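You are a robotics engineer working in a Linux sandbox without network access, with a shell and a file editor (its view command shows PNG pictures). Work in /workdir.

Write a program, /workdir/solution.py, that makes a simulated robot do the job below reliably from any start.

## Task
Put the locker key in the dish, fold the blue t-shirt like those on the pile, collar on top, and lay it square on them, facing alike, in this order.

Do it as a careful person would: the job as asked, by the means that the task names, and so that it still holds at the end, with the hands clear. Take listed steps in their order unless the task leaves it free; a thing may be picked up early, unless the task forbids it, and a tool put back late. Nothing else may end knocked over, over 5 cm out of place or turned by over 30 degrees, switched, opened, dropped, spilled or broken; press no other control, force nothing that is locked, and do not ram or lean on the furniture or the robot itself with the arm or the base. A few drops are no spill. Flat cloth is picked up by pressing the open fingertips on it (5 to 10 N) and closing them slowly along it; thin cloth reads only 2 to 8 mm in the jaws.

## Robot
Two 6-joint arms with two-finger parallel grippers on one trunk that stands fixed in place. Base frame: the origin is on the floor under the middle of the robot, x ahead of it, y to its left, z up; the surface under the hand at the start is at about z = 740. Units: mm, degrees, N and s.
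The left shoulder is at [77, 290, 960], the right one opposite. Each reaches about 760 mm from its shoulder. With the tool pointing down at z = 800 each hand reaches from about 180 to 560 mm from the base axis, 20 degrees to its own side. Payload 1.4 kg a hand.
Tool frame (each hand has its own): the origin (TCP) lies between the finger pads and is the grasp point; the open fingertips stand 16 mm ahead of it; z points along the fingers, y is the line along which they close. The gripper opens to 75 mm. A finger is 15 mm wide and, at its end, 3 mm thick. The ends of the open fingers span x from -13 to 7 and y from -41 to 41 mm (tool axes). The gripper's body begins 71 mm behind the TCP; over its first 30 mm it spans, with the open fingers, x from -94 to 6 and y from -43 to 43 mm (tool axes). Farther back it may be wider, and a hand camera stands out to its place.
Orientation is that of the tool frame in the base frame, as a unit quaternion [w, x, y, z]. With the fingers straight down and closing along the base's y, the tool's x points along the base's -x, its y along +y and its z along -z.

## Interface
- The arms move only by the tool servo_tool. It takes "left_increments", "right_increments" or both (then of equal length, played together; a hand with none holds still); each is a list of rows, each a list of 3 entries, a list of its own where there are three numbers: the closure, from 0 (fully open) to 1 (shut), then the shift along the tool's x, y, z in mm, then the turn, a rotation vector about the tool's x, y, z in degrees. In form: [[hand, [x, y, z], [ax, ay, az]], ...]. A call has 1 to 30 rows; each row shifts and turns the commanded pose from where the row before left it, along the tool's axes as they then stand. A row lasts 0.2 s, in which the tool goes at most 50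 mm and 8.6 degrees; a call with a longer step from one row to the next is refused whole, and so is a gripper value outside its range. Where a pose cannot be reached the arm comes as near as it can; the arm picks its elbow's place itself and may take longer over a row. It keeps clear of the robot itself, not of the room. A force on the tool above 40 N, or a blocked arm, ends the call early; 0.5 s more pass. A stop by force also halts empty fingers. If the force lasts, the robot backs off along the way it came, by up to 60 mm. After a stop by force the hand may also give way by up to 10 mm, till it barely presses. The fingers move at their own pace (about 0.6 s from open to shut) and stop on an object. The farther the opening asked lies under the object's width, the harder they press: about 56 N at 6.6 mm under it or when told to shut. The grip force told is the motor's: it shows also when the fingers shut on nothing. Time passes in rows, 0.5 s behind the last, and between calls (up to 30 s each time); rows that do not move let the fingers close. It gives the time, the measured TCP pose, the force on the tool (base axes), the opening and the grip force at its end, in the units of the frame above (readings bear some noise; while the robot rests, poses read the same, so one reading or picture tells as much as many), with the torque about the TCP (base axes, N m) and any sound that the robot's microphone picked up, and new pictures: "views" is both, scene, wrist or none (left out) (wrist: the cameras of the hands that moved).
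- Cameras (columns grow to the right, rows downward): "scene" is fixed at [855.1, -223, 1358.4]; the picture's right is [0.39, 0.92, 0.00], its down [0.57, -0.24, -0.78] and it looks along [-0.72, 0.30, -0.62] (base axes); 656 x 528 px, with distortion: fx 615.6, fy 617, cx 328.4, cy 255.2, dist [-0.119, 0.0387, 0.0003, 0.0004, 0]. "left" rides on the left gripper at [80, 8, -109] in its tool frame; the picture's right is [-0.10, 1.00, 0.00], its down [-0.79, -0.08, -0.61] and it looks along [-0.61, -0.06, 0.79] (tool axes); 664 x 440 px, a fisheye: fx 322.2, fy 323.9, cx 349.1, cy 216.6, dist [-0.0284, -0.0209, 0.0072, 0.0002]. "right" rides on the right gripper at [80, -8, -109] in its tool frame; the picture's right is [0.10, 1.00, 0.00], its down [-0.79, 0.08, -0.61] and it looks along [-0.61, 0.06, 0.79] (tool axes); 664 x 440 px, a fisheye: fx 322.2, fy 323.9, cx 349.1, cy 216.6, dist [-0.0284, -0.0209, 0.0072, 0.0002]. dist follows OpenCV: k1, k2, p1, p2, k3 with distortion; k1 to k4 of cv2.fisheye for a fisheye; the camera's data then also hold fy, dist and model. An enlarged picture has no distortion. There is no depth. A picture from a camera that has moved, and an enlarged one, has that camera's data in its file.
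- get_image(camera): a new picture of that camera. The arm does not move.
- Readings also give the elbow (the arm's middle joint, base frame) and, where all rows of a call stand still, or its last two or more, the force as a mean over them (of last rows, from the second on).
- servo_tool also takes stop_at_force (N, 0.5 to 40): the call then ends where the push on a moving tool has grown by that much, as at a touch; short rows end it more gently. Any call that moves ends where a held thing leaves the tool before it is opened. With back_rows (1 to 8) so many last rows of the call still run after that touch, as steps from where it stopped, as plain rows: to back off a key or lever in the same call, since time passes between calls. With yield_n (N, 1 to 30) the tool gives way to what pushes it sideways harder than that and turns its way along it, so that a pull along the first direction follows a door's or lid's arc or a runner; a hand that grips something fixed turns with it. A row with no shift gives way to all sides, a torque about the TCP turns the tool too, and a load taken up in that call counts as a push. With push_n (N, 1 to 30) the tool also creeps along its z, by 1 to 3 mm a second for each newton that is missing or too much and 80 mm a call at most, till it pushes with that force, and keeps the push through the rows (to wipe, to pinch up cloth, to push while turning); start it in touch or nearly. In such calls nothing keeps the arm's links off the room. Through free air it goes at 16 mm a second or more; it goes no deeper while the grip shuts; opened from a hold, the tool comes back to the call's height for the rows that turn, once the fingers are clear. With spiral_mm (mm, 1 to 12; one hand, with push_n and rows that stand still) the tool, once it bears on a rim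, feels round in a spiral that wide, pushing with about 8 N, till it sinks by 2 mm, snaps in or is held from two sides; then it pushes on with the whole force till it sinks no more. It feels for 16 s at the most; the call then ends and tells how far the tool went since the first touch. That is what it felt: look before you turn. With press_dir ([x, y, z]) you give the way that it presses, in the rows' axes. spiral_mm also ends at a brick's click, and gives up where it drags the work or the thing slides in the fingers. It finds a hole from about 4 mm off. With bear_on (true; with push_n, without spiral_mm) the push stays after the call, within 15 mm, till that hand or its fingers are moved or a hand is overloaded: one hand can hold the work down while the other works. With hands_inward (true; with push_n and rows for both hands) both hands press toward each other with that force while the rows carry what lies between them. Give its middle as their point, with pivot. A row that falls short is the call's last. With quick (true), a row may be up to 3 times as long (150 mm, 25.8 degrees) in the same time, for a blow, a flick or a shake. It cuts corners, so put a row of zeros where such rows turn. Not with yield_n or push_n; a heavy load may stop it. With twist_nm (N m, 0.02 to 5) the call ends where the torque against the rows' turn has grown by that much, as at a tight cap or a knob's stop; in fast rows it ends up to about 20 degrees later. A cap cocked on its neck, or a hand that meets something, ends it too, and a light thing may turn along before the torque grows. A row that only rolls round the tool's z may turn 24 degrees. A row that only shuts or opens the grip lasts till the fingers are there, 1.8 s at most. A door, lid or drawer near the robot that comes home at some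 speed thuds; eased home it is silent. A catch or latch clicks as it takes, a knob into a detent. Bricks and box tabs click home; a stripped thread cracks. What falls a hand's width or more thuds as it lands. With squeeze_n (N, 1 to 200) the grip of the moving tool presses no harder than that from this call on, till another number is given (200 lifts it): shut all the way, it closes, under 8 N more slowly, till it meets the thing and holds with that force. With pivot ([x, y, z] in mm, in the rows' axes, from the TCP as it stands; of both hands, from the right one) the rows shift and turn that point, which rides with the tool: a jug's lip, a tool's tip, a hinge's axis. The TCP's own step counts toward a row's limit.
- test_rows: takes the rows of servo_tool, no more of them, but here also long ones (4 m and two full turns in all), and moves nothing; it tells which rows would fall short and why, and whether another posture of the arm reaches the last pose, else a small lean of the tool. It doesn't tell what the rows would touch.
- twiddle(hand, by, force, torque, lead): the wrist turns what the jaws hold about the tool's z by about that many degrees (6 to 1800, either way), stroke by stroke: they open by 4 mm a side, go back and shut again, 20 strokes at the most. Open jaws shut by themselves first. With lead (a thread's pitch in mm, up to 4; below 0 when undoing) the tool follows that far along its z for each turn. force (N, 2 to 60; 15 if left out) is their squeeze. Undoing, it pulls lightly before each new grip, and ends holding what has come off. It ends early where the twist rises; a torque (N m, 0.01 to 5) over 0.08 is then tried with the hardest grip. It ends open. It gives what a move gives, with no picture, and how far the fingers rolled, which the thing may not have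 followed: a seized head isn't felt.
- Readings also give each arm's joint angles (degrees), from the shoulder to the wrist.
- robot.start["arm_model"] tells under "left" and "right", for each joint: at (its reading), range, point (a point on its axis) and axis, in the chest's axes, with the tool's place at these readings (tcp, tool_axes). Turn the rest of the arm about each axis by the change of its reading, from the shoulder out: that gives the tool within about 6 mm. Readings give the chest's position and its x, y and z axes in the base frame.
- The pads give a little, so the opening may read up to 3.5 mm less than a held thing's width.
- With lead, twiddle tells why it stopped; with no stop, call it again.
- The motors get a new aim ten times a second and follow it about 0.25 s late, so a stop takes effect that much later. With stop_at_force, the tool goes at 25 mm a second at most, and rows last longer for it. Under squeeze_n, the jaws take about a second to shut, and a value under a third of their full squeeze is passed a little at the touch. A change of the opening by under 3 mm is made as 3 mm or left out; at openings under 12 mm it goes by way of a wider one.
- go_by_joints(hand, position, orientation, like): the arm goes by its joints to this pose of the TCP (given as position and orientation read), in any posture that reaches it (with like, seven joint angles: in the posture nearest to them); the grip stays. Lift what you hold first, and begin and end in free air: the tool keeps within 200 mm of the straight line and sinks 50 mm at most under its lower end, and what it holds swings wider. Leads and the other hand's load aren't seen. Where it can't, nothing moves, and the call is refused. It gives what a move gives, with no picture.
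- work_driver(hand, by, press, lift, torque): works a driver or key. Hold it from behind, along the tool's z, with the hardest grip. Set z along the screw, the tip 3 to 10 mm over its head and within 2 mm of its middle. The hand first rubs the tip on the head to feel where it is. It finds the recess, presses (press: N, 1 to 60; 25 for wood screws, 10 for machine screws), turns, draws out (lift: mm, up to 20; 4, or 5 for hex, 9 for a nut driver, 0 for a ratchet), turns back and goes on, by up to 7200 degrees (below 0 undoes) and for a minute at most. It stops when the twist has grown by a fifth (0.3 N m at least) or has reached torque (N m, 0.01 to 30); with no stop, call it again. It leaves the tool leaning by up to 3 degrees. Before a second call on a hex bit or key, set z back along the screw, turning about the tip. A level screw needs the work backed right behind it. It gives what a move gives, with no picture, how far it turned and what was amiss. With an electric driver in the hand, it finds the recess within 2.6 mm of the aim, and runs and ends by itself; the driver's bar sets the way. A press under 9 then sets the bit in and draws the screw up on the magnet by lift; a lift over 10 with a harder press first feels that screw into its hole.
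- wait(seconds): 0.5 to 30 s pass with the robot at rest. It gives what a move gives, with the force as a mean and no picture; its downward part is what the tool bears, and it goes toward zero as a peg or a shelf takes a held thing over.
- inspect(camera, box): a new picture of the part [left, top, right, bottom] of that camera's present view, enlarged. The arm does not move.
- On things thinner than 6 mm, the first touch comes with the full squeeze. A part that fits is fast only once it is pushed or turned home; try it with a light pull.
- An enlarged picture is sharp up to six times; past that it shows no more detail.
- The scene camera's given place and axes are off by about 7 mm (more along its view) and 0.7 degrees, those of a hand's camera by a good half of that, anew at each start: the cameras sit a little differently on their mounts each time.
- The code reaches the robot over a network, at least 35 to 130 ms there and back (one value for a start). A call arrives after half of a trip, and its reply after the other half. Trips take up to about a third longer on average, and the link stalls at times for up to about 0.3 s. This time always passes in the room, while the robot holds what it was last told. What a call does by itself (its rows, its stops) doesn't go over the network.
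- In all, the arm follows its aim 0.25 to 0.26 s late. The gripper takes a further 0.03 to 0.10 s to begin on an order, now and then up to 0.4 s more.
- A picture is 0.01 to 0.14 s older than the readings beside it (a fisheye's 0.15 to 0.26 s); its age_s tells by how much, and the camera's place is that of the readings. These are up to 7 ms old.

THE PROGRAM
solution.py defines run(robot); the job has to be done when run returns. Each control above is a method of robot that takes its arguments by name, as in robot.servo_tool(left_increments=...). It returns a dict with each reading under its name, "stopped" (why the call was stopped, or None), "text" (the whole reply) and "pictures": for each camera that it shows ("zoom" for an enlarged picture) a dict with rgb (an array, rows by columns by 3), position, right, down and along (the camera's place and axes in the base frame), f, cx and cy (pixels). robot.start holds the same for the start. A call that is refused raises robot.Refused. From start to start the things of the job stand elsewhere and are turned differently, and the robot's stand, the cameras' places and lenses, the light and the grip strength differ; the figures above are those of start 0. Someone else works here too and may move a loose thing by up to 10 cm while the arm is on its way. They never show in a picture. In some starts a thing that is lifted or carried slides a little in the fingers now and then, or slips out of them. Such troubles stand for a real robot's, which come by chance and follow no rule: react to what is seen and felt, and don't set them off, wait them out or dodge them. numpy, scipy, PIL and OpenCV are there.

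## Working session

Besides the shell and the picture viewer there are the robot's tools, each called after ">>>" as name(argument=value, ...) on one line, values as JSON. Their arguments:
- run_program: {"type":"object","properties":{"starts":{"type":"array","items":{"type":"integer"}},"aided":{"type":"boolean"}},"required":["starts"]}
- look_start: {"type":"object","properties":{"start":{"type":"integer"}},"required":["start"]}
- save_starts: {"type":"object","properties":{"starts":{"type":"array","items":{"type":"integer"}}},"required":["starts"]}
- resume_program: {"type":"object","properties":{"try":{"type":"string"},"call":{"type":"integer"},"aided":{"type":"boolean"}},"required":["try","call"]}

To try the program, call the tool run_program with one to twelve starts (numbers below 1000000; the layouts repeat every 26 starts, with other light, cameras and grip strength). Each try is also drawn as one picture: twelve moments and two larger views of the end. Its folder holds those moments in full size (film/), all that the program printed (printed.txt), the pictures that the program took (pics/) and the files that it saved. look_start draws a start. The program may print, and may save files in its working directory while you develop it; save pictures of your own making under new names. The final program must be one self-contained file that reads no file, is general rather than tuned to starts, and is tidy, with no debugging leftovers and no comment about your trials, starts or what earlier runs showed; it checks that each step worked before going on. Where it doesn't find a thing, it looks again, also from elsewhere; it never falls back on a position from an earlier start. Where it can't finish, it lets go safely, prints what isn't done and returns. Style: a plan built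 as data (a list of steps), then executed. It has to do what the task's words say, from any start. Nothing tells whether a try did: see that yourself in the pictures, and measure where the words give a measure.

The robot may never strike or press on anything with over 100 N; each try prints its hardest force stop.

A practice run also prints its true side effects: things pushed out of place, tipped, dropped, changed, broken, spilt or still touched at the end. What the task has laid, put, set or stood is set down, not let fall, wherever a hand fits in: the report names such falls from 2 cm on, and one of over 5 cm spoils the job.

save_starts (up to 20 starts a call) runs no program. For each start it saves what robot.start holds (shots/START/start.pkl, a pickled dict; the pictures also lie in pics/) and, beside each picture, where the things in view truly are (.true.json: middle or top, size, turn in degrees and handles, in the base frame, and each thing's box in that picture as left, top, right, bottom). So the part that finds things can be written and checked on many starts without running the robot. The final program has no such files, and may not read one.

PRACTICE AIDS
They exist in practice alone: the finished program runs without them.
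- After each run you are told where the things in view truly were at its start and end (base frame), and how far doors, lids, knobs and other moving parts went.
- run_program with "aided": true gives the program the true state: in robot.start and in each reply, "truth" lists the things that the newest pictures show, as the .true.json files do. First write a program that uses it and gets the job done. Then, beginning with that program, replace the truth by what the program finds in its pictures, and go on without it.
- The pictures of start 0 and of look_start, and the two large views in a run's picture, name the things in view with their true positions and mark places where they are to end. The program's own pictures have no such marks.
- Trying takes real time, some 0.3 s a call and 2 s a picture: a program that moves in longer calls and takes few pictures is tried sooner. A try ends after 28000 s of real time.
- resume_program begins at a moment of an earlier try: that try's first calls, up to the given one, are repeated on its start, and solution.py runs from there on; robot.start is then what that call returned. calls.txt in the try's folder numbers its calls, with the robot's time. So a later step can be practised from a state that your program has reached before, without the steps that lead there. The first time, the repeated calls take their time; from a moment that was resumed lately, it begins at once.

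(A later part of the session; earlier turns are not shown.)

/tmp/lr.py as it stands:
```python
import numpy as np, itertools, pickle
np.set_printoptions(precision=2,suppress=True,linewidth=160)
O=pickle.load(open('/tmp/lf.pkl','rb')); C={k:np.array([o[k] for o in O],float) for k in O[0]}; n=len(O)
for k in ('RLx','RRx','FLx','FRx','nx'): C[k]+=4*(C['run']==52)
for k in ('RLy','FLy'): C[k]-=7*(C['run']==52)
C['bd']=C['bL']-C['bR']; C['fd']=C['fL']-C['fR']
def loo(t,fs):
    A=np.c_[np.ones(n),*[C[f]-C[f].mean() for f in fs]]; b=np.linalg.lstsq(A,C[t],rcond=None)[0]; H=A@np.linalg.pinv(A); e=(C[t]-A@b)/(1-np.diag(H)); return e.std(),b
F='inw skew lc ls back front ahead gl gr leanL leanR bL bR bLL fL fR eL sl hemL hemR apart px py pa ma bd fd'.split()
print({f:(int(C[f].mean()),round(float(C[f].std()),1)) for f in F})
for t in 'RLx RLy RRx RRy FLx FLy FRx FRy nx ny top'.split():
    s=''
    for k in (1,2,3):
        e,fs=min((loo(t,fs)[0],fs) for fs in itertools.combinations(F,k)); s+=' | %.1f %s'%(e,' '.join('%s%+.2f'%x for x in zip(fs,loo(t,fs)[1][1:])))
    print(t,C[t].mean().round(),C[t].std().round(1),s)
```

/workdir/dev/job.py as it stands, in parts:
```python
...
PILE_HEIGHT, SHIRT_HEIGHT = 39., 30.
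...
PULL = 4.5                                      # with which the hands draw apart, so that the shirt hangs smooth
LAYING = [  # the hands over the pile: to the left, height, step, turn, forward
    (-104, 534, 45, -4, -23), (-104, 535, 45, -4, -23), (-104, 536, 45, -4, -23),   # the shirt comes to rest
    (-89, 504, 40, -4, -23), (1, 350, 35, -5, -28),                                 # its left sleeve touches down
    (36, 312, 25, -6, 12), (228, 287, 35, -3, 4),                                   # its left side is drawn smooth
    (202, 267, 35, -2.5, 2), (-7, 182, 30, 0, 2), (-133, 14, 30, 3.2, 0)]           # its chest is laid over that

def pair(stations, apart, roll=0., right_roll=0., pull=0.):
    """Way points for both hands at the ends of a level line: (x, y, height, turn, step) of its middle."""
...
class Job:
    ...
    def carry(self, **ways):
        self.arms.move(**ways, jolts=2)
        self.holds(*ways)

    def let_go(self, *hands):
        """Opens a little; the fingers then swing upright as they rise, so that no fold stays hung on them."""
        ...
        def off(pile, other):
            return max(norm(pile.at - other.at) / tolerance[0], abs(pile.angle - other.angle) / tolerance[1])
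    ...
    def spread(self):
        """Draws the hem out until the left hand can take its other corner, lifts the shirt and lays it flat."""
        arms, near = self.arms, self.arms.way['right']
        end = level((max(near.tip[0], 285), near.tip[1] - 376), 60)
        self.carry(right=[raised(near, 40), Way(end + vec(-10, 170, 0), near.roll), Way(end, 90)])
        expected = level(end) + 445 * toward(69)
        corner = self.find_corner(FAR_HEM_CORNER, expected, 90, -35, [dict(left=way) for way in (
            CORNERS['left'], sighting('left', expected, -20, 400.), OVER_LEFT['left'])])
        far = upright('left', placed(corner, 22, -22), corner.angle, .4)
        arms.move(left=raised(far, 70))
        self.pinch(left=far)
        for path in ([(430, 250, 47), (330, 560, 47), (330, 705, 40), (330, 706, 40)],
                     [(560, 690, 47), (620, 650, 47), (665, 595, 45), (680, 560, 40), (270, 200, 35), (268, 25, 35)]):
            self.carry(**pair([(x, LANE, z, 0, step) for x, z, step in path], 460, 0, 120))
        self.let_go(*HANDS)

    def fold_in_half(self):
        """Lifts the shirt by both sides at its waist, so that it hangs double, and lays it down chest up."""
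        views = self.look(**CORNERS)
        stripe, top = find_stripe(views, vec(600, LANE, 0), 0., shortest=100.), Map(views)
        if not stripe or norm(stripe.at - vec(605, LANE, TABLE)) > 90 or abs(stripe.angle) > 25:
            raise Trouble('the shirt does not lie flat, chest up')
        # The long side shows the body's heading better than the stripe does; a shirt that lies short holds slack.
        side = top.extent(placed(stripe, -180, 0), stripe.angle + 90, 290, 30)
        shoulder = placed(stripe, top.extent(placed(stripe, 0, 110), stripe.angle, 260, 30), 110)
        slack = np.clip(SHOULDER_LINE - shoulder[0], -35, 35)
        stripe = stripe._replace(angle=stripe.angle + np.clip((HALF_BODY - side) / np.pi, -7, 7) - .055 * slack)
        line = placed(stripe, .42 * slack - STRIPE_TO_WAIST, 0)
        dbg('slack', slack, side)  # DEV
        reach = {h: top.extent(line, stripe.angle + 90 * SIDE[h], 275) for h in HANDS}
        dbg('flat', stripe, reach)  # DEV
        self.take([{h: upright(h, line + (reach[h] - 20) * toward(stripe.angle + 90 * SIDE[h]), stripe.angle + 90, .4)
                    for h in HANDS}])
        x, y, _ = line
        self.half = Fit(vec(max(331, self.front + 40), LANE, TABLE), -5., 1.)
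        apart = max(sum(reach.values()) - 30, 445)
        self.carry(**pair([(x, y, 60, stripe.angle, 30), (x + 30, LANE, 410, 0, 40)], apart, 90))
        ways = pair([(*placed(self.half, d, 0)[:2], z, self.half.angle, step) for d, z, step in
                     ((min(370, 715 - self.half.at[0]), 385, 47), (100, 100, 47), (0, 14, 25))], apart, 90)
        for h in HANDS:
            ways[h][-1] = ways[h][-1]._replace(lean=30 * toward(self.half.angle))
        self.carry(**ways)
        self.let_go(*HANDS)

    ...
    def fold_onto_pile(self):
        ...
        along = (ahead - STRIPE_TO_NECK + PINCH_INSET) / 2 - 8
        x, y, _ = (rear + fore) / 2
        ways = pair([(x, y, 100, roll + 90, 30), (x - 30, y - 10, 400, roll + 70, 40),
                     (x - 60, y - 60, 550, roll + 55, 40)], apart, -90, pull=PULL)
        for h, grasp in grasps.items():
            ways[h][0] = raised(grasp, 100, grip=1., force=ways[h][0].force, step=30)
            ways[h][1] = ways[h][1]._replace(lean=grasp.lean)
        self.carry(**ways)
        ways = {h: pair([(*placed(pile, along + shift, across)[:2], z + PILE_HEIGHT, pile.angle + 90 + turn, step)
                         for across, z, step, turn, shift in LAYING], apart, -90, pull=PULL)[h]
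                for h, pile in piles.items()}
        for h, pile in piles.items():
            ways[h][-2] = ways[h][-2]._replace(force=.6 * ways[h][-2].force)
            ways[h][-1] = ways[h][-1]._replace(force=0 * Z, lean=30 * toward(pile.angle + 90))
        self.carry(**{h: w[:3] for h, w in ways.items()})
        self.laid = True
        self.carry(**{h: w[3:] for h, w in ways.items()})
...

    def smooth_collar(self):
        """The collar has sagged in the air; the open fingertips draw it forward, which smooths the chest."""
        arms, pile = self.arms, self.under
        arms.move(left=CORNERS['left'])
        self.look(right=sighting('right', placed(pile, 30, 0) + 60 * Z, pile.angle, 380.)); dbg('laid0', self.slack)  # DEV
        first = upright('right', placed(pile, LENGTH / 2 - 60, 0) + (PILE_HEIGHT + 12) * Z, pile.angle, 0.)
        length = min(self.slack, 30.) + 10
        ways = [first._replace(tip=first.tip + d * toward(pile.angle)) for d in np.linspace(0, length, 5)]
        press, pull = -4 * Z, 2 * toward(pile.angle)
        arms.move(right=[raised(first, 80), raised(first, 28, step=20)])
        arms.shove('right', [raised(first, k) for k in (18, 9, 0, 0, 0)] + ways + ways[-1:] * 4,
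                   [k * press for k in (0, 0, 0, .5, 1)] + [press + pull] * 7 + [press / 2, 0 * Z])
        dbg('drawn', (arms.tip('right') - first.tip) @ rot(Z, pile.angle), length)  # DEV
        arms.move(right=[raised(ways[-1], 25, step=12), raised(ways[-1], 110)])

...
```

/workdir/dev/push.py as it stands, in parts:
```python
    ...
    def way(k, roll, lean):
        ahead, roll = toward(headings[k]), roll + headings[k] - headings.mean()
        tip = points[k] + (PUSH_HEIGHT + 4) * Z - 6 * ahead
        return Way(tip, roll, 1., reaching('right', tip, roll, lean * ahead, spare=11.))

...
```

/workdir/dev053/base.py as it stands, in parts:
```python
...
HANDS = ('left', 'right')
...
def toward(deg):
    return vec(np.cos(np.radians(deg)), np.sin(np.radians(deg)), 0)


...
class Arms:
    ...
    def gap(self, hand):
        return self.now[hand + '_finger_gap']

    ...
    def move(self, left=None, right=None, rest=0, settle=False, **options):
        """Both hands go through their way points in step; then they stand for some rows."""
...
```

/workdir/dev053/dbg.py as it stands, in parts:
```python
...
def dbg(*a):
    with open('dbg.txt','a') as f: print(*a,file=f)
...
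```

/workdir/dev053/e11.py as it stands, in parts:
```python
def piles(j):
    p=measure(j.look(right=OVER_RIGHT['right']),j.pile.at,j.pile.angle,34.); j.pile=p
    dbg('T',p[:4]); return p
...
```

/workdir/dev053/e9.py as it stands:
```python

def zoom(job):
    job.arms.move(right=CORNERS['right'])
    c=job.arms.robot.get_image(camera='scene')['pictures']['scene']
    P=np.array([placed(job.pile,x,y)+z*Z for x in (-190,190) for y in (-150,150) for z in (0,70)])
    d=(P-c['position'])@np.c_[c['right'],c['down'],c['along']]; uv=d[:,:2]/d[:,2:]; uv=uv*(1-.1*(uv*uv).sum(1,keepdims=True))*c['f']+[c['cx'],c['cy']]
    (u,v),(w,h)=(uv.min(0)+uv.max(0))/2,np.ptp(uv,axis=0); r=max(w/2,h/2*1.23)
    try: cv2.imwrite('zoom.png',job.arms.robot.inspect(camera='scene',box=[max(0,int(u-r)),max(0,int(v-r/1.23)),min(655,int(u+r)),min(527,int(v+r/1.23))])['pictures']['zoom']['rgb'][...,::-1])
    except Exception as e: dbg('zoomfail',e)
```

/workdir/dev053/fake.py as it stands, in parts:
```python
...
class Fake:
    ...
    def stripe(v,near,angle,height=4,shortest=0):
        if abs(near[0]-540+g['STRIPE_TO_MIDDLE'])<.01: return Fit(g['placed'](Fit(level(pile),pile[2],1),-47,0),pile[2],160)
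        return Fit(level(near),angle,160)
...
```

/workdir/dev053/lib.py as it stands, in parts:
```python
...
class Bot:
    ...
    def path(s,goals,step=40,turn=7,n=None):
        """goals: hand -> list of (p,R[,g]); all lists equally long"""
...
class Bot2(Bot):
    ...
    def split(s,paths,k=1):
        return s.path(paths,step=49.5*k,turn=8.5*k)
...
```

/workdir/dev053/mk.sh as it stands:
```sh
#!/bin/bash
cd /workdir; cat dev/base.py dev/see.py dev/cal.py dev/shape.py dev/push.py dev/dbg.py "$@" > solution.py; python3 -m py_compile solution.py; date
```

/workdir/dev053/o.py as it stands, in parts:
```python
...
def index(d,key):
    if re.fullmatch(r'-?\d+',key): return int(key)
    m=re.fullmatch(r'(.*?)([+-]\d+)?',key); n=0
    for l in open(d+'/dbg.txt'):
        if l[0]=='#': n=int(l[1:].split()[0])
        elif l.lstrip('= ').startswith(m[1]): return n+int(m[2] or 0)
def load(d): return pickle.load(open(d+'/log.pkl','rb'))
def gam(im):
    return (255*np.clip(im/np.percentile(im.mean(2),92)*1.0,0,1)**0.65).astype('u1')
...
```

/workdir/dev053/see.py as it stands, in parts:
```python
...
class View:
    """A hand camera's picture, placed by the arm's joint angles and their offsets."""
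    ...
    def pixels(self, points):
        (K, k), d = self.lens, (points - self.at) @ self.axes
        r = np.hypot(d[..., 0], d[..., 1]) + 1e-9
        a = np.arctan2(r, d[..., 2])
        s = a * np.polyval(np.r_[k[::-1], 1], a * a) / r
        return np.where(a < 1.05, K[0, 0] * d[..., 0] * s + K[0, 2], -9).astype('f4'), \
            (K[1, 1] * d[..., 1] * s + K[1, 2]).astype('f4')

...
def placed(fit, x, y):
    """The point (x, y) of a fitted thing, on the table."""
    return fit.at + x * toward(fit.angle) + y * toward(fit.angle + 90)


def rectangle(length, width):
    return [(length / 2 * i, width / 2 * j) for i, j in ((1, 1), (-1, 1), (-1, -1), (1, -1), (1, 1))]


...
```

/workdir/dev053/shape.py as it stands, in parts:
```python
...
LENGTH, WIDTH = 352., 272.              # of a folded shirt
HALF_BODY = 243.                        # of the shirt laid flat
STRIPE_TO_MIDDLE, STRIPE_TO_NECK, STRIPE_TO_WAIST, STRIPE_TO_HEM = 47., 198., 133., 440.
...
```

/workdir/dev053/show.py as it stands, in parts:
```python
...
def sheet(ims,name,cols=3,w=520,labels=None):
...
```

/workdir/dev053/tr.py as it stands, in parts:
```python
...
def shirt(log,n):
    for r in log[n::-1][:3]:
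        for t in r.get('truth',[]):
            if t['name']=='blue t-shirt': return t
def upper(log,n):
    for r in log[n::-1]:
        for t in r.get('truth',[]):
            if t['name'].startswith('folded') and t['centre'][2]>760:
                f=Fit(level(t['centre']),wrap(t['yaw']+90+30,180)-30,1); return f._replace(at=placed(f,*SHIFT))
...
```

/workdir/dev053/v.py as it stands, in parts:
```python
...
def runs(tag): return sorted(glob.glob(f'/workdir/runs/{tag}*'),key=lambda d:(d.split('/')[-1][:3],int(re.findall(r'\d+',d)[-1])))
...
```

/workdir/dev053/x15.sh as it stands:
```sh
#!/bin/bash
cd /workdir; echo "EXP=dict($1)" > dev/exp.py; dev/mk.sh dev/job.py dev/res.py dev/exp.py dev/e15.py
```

View /workdir/view/s.png

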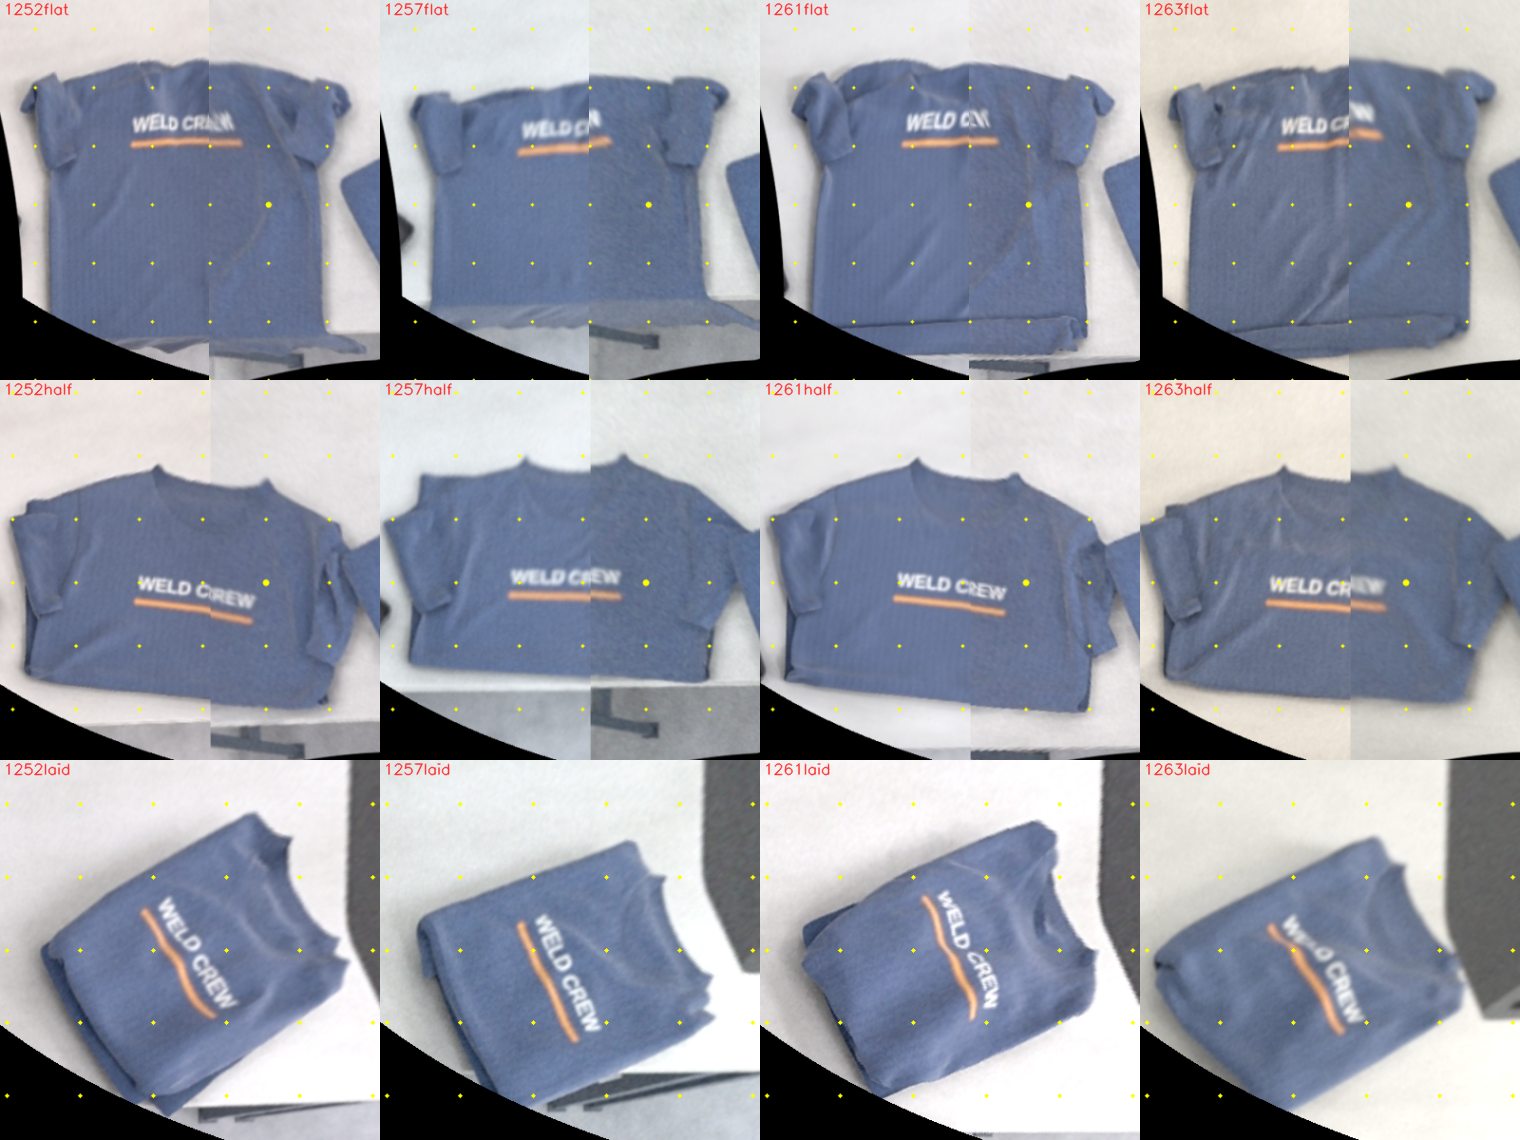

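```bash
cd /workdir && python3 /tmp/lf.py 052,053,054 && python3 - <<'E'
import pickle
O=pickle.load(open('/tmp/lf.pkl','rb'))
ks='run st gl gr leanL inw lc back front ahead hemL hemR RLx RLy FLx FLy RRx RRy FRx FRy nx ny top'.split()
print(' '.join('%5s'%k for k in ks))
for o in sorted(O,key=lambda o:o['gl']): print(' '.join(('%5.1f' if k in('gl','gr','lc') else '%5.0f')%o[k] for k in ks))
E
python3 /tmp/lr.py
```

```text
  run    st    gl    gr leanL   inw    lc  back front ahead  hemL  hemR   RLx   RLy   FLx   FLy   RRx   RRy   FRx   FRy    nx    ny   top
   52  1267   1.6   7.1    14    13   1.3   158   183    95   -61  -134  -166   146   130   151  -173  -142   132  -103   148    26    53
   53  1267   1.6   6.2    14     9   1.1   131   184   150   -28   -84  -155   131   161   135  -168  -146   154  -134   161    -3    44
   52  1260   1.9   7.7    14     8   1.0   132   183   147   -10   -57  -173   129   157   134  -165  -132   135  -132   160    -3    42
   54  1270   1.9   8.1    25     4   0.5   125   184   162   -26   -52  -161   115   150   116  -170  -139   134  -144   165     1    49
   54  1273   1.9   3.8    14    -9  -7.5   112   188   165  -134     2  -189   116   152   117  -161  -149   133  -146   164    -9    53
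   52  1254   2.0   5.3    25    16   3.7   134   184   145     1   -67  -156   132   175   142  -186  -149   142  -141   169   -28    42
   52  1256   2.0   5.2    14     0   0.5   128   189   157    -1   -39  -158   133   176   136  -179  -125   144  -139   159    -2    40
   53  1256   2.0   5.6    14   -13  -0.7   130   190   153   -30   -66  -158   127   166   122  -170  -131   142  -144   171   -10    47
   54  1261   2.0   3.9    14     1   0.5   149   185   114   -81   -63  -204    78   179   119  -171  -125   142  -140   174     2    46
   52  1255   2.1   4.2    25     8   1.0   142   180   128   -65   -77  -197   142   140   134  -196  -140   146  -126   158     9    40
   53  1269   2.1   6.8    14    16   1.6   134   172   143   -55   -59  -176   126   154   122  -186  -136   137  -149   174    -7    39
   54  1258   2.1   4.2    14     4   0.6   136   186   140   -39   -53  -179   114   154   129  -176  -142   144  -139   168    -6    38
   54  1276   2.1   4.7    14    16   2.2   138   178   137   -31   -87  -164   115   156   129  -168  -128   135  -146   173    -5    41
   53  1257   2.2   5.4    25   -14  -2.8   119   193   165   -39   -24  -207   132   123   137  -151  -183   143  -138   149     7    40
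   53  1266   2.2   5.0    14   -14  -2.9   120   201   165   -61     2  -162   128   168   122  -161  -131   159  -139   175    -3    38
   53  1272   2.2   5.9    14     8   0.9   128   184   155   -33   -15  -184   130   145   129  -175  -131   140  -138   163     1    41
   53  1273   2.2   7.0    14   -14  -1.1   107   219   165   -22   -11  -162   132   150   128  -169  -151   160  -146   158   -11    43
   54  1254   2.2   4.5    14     5   0.7   136   188   139   -35   -64  -183   119   145   132  -181  -131   141  -140   168     5    47
   52  1253   2.3   4.2    14    -3   0.1   128   192   157   -12   -29  -168   137   164   138  -162  -139   145  -130   162     9    38
   53  1271   2.3   6.0    14     9   1.2   132   185   149   -30  -100  -159   125   160   129  -175  -138   150  -142   171    -5    42
   52  1266   2.5   8.2    25     8   1.0   117   193   165    -7    -7  -156   131   173   127  -175  -126   136  -144   162   -19    47
   54  1252   2.5   7.3    14    -9  -3.3   133   189   146   -67   -42  -171   118   168   128  -165  -124   149  -138   178     1    46
   52  1265   3.0   8.4    14    -1   0.2   116   202   165    -9    -2  -180   152   156   148  -172  -136   145  -140   149     6    38
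   53  1249   3.0   5.8    25     7   1.0   139   187   134   -42   -57  -188   132   140   145  -174  -140   156  -129   158     2    48
   54  1257   3.2   7.2    25    -9  -0.5   121   195   165   -24   -56  -186   135   135   138  -175  -159   144  -140   157    -8    46
   52  1264   3.3   5.5    25    15   1.7   130   183   151   -28   -57  -195   150   126   137  -194  -141   143  -129   155    -1    36
   53  1251   3.4   4.9    14    16   1.6   140   179   131   -34   -92  -186   119   144   126  -182  -156   155  -122   161     0    38
   52  1259   3.5   7.2    25    16   5.8   146   179   119   -36   -79  -183   139   140   140  -197  -146   138  -146   158     1    36
   52  1276   3.9   5.0    14    15   1.5   143   181   126   -26   -92  -171   147   146   146  -171  -143   147  -137   162    -1    47
   54  1262   4.0   7.9    14    16   3.0   137   193   138    -5   -71  -173   136   156   149  -175  -127   151  -126   161     9    47
   54  1263   4.2   8.0    14    -4   0.0   139   185   134   -64   -65  -208   127   146   127  -185  -144   143  -148   160    -8    43
   54  1274   4.4   8.1    14    11   1.3   134   182   143   -33   -76  -179   126   150   127  -175  -141   145  -141   166   -12    38
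   53  1261   4.7   6.1    14     6   0.9   152   184   108   -60   -94  -184   136   142   151  -179  -126   156  -138   170    -1    41
   52  1261   4.8   4.9    14    16   1.7   142   184   128   -12   -75  -182   162   128   153  -187  -134   141  -138   154     9    39
   53  1254   5.0   5.3    14    -3   0.0   132   185   149   -41   -30  -165   146   151   147  -174  -140   146  -139   167   -12    40
   54  1268   6.8   8.1    25    16   2.2   134   185   144     8   -53  -176   156   142   127  -170  -139   145  -133   155    -2    39
{'inw': (4, 10.0), 'skew': (0, 4.3), 'lc': (0, 2.2), 'ls': (0, 1.6), 'back': (132, 10.9), 'front': (187, 8.0), 'ahead': (143, 17.2), 'gl': (2, 1.2), 'gr': (6, 1.4), 'leanL': (17, 4.9), 'leanR': (32, 4.4), 'bL': (129, 9.5), 'bR': (131, 10.3), 'bLL': (127, 10.7), 'fL': (191, 8.6), 'fR': (189, 9.3), 'eL': (245, 5.4), 'sl': (277, 13.8), 'hemL': (-35, 26.9), 'hemR': (-56, 31.1), 'apart': (275, 10.7), 'px': (501, 14.5), 'py': (-359, 9.4), 'pa': (-63, 3.1), 'ma': (0, 0.7), 'bd': (-2, 10.2), 'fd': (1, 10.8)}
RLx -175.0 14.9  | 14.1 hemL+0.26 | 13.3 gl-4.55 hemL+0.31 | 13.1 gl-3.10 leanR-1.69 bL-1.14
RLy 129.0 13.4  | 11.5 gl+6.61 | 11.3 gl+5.81 hemL+0.15 | 10.9 gl+6.49 eL-1.02 px+0.35
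RRx -173.0 9.3  | 8.0 skew-1.29 | 7.1 lc-3.84 hemL+0.17 | 6.7 lc-4.96 hemL+0.26 apart-0.31
RRy -139.0 11.4  | 10.8 eL+1.04 | 9.9 leanR-1.47 fL+0.65 | 9.2 leanR-1.29 fL+0.54 eL+0.73
FLx 153.0 14.1  | 13.2 fL+0.78 | 11.1 gl-6.07 fL+0.96 | 10.8 gl-5.79 leanL-0.83 fL+1.00
FLy 131.0 9.0  | 8.3 eL-0.79 | 7.6 lc+1.60 ls-2.91 | 7.4 back+0.34 eL-0.97 py+0.25
FRx 146.0 6.8  | 6.4 front+0.36 | 6.4 front+0.39 gl+1.58 | 6.2 eL-0.89 sl+0.20 px+0.20
FRy -137.0 8.7  | 7.9 ls-2.74 | 7.4 ls-2.57 back+0.33 | 7.1 ls-3.10 fR-0.34 pa+0.87
nx 164.0 6.8  | 5.9 eL+0.73 | 5.5 gr-1.73 eL+0.78 | 5.0 leanR-1.07 eL+0.55 apart+0.36
ny -2.0 9.2  | 8.6 apart-0.44 | 8.4 ls-1.46 apart-0.40 | 8.2 bLL+0.73 hemL+0.25 apart-0.29
top 43.0 4.4  | 4.4 bLL+0.16 | 4.3 gl-1.00 bLL+0.14 | 4.2 gl-1.32 gr+1.08 bLL+0.19
```

```bash
cd /workdir && ls runs/054_start1252/film; python3 - <<'E'
import cv2,glob,numpy as np
ims=[]
for s in (1252,1257,1261,1263,1268,1273):
    f=sorted(glob.glob(f'/workdir/runs/054_start{s}/film/*'))
    im=cv2.imread([x for x in f if 'png' in x][8]); print(f[8],im.shape); ims.append(im[130:,:420])
cv2.imwrite('/workdir/view/s.png',np.vstack([np.hstack(ims[:3]),np.hstack(ims[3:])]))
E
```

```text
00_0s.png
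01_21s.png
02_48s.png
03_65s.png
04_92s.png
05_122s.png
06_157s.png
07_195s.png
08_250s.png
09_298s.png
10_373s.png
11_398s.png
/workdir/runs/054_start1252/film/08_250s.png (400, 640, 3)
/workdir/runs/054_start1257/film/08_225s.png (400, 640, 3)
/workdir/runs/054_start1261/film/08_241s.png (400, 640, 3)
/workdir/runs/054_start1263/film/08_249s.png (400, 640, 3)
/workdir/runs/054_start1268/film/08_233s.png (400, 640, 3)
/workdir/runs/054_start1273/film/08_212s.png (400, 640, 3)
```

View /workdir/view/s.png

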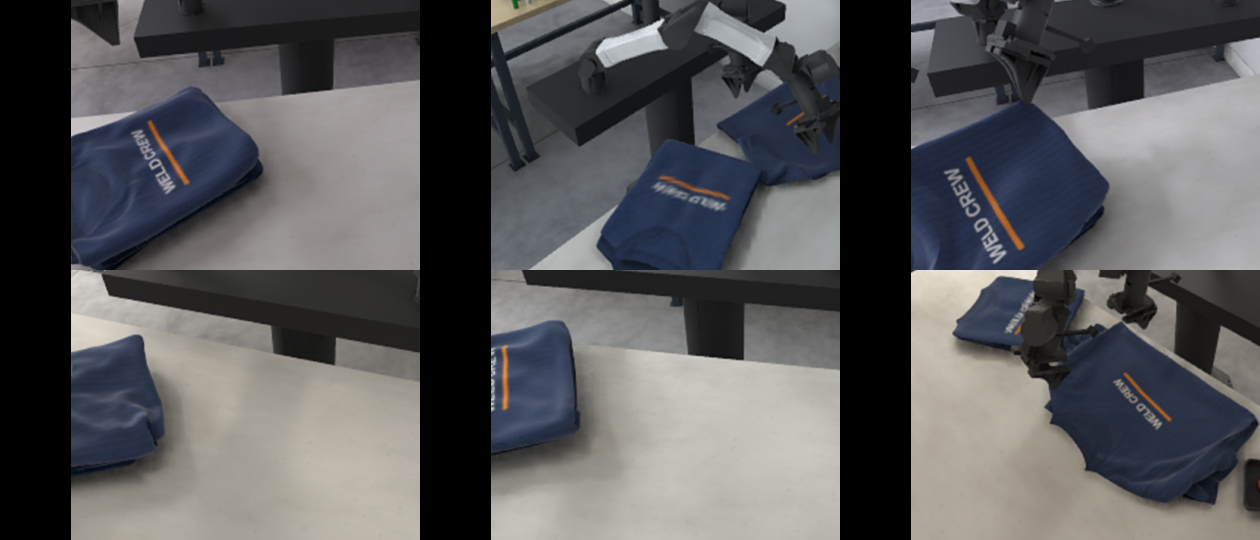

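```bash
cd /workdir && cat > /tmp/pc.py <<'E'
import sys; sys.path.insert(0,'/workdir/dev')
from tr import *
ims=[];lab=[]
for d in runs(sys.argv[1]):
    log=load(d); off=log[-1]['offsets']
    for key in ('mark','laid '):
        n=index(d,key); w=View(log[n],'right',off['right']); im=cv2.resize(gam(w.rgb),None,fx=3,fy=3,interpolation=cv2.INTER_CUBIC)
        pile=upper(log,index(d,'mark'))
        def px(P): u,v=w.pixels(np.array(P,float)); return np.rint(np.c_[u,v]*3+1).astype('i4')
        box=px([placed(pile,x,y)+29*Z for x,y in rectangle(372,286)]); cv2.polylines(im,[box],False,(255,255,0),1,cv2.LINE_AA)
        if key!='mark':
            t=shirt(log,n)
            for p in px(t['corners']+[t['neck']]): cv2.circle(im,tuple(map(int,p)),4,(255,0,0),-1)
        c=box[:4].mean(0).astype(int); r=400
        im=cv2.warpAffine(im,np.array([[1,0,r-c[0]],[0,1,r-c[1]]],float),(2*r,2*r)); ims.append(im); lab.append(d[-4:]+key)
sheet(ims,4,400,lab)
E
python3 /tmp/pc.py 054_1252+1257+1262+1274+1268+1258
```

```text
(no output)
```

View /workdir/view/s.png

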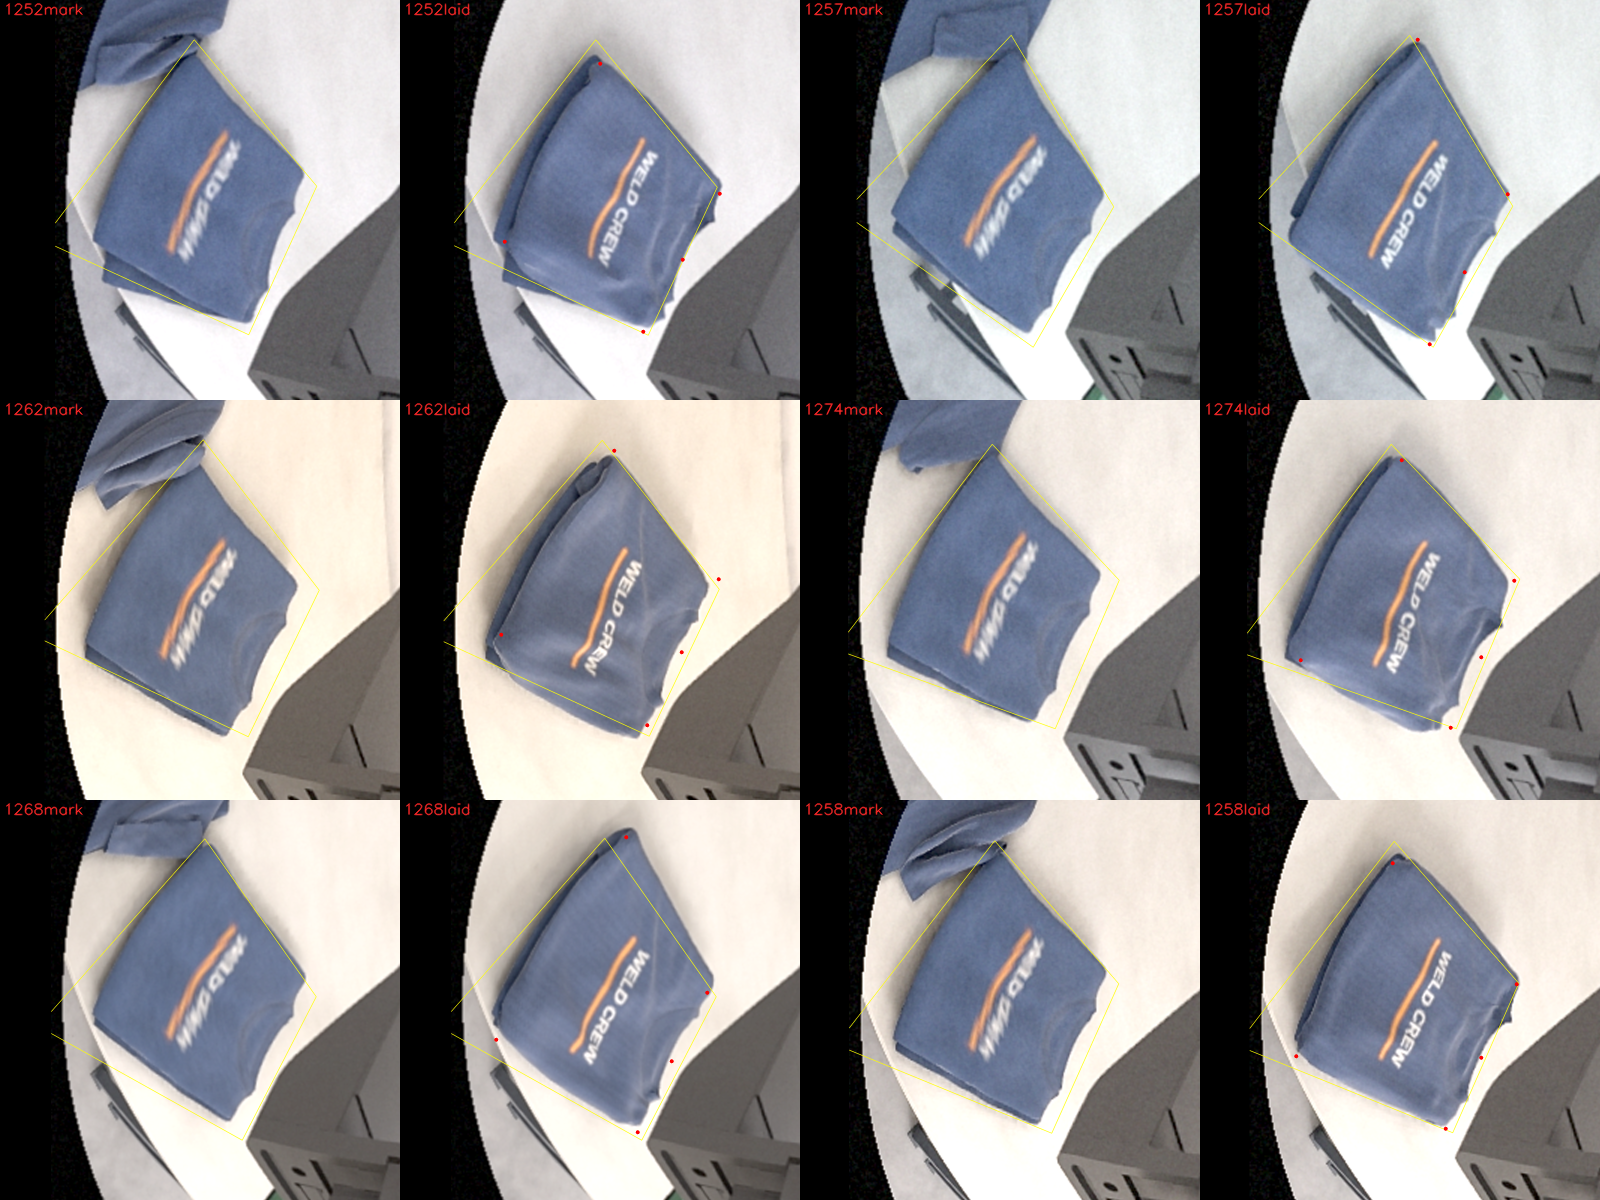

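```bash
cd /workdir && mkdir -p dev054 && cp dev/*.py dev054/ && python3 - <<'E'
s=open('dev/job.py').read()
s=s.replace("""    (-104, 534, 45, -4, -23), (-104, 535, 45, -4, -23), (-104, 536, 45, -4, -23),   # the shirt comes to rest
    (-89, 504, 40, -4, -23), (1, 350, 35, -5, -28),                                 # its left sleeve touches down
    (36, 312, 25, -6, 12), (228, 287, 35, -3, 4),                                   # its left side is drawn smooth
    (202, 267, 35, -2.5, 2), (-7, 182, 30, 0, 2), (-133, 14, 30, 3.2, 0)]           # its chest is laid over that""",
"""    (-104, 534, 45, -4, -28), (-104, 535, 45, -4, -28), (-104, 536, 45, -4, -28),   # the shirt comes to rest
    (-89, 504, 40, -4, -28), (1, 350, 35, -5, -33),                                 # its left sleeve touches down
    (36, 312, 25, -6, 7), (228, 287, 35, -3, -1),                                   # its left side is drawn smooth
    (202, 267, 35, -2.5, -3), (-7, 182, 30, 0, -4), (-132, 14, 30, 3.2, -6)]        # its chest is laid over that""")
s=s.replace("""stripe = stripe._replace(angle=stripe.angle + np.clip((HALF_BODY - side) / np.pi, -7, 7) - .055 * slack)""",
"""stripe = stripe._replace(angle=.85 * stripe.angle + np.clip(.21 * (HALF_BODY - side), -5, 5) - .055 * slack)""")
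old=s[s.index("        ways = {h: pair([(*placed(pile, along + shift"):s.index("        self.let_go(*HANDS)\n        self.slack")]
s=s.replace(old,"        self.lay_and_correct(piles, along, apart)\n")
s=s.replace("    def smooth_collar(self):","""    def lay(self, piles, along, apart, forward=0., leftward=0.):
        \"\"\"Lays the hanging shirt to and fro; its left side comes so much farther forward and to the left.\"\"\"
        ways = {h: pair([(*placed(pile, along + shift + share * forward, across + 2 * share * leftward)[:2],
                          z + PILE_HEIGHT, pile.angle + 90 + turn, step)
                         for (across, z, step, turn, shift), share in zip(LAYING, [1] * 7 + [.8, .4, 0])],
                        apart, -90, pull=PULL)[h] for h, pile in piles.items()}
        for h, pile in piles.items():
            ways[h][-2] = ways[h][-2]._replace(force=.6 * ways[h][-2].force)
            ways[h][-1] = ways[h][-1]._replace(force=0 * Z, lean=30 * toward(pile.angle + 90))
        self.carry(**{h: w[:3] for h, w in ways.items()})
        self.laid = True
        self.carry(**{h: w[3:] for h, w in ways.items()})
        return ways

    def lay_and_correct(self, piles, along, apart):
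        self.lay(piles, along, apart)

    def smooth_collar(self):""")
s=s.replace("HALF_BODY","HALF_BODY")
open('dev/job.py','w').write(s)
t=open('dev/shape.py').read().replace("HALF_BODY = 243.","HALF_BODY = 245.")
open('dev/shape.py','w').write(t)
open('dev/e10.py','w').write(open('dev/e9.py').read()+'''
def lay_and_correct(self, piles, along, apart):
    arms=self.arms
    for k,(f,l) in enumerate(((0,0),(0,0),(15,-10),(0,0))):
        if k:
            self.carry(**{h:[w[-2],w[-3]._replace(tip=(w[-3].tip+w[-2].tip)/2+130*Z),w[3]] for h,w in ways.items()})
        ways=self.lay(piles,along,apart,f,l)
        arms.move(**{h:arms.way[h] for h in HANDS},rest=1,views='wrist'); dbg('lay',k,f,l,[arms.gap(h) for h in HANDS])
Job.lay_and_correct=lay_and_correct
PLAN=PLAN[:-2]
''')
E
bash dev/mk.sh dev/job.py dev/e10.py; python3 dev/fake.py none "0,290,(560,-440,5)" 2>&1 | tail -5
```

```text
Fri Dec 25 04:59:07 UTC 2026
Done.
== 0 290 (560, -440, 5) 310.8 102
== fetch_pile drag [-126.   90.  119.]
== fetch_pile drag [111. -90. 119.]
== fetch_pile drag [-126.  150.   86.]
```

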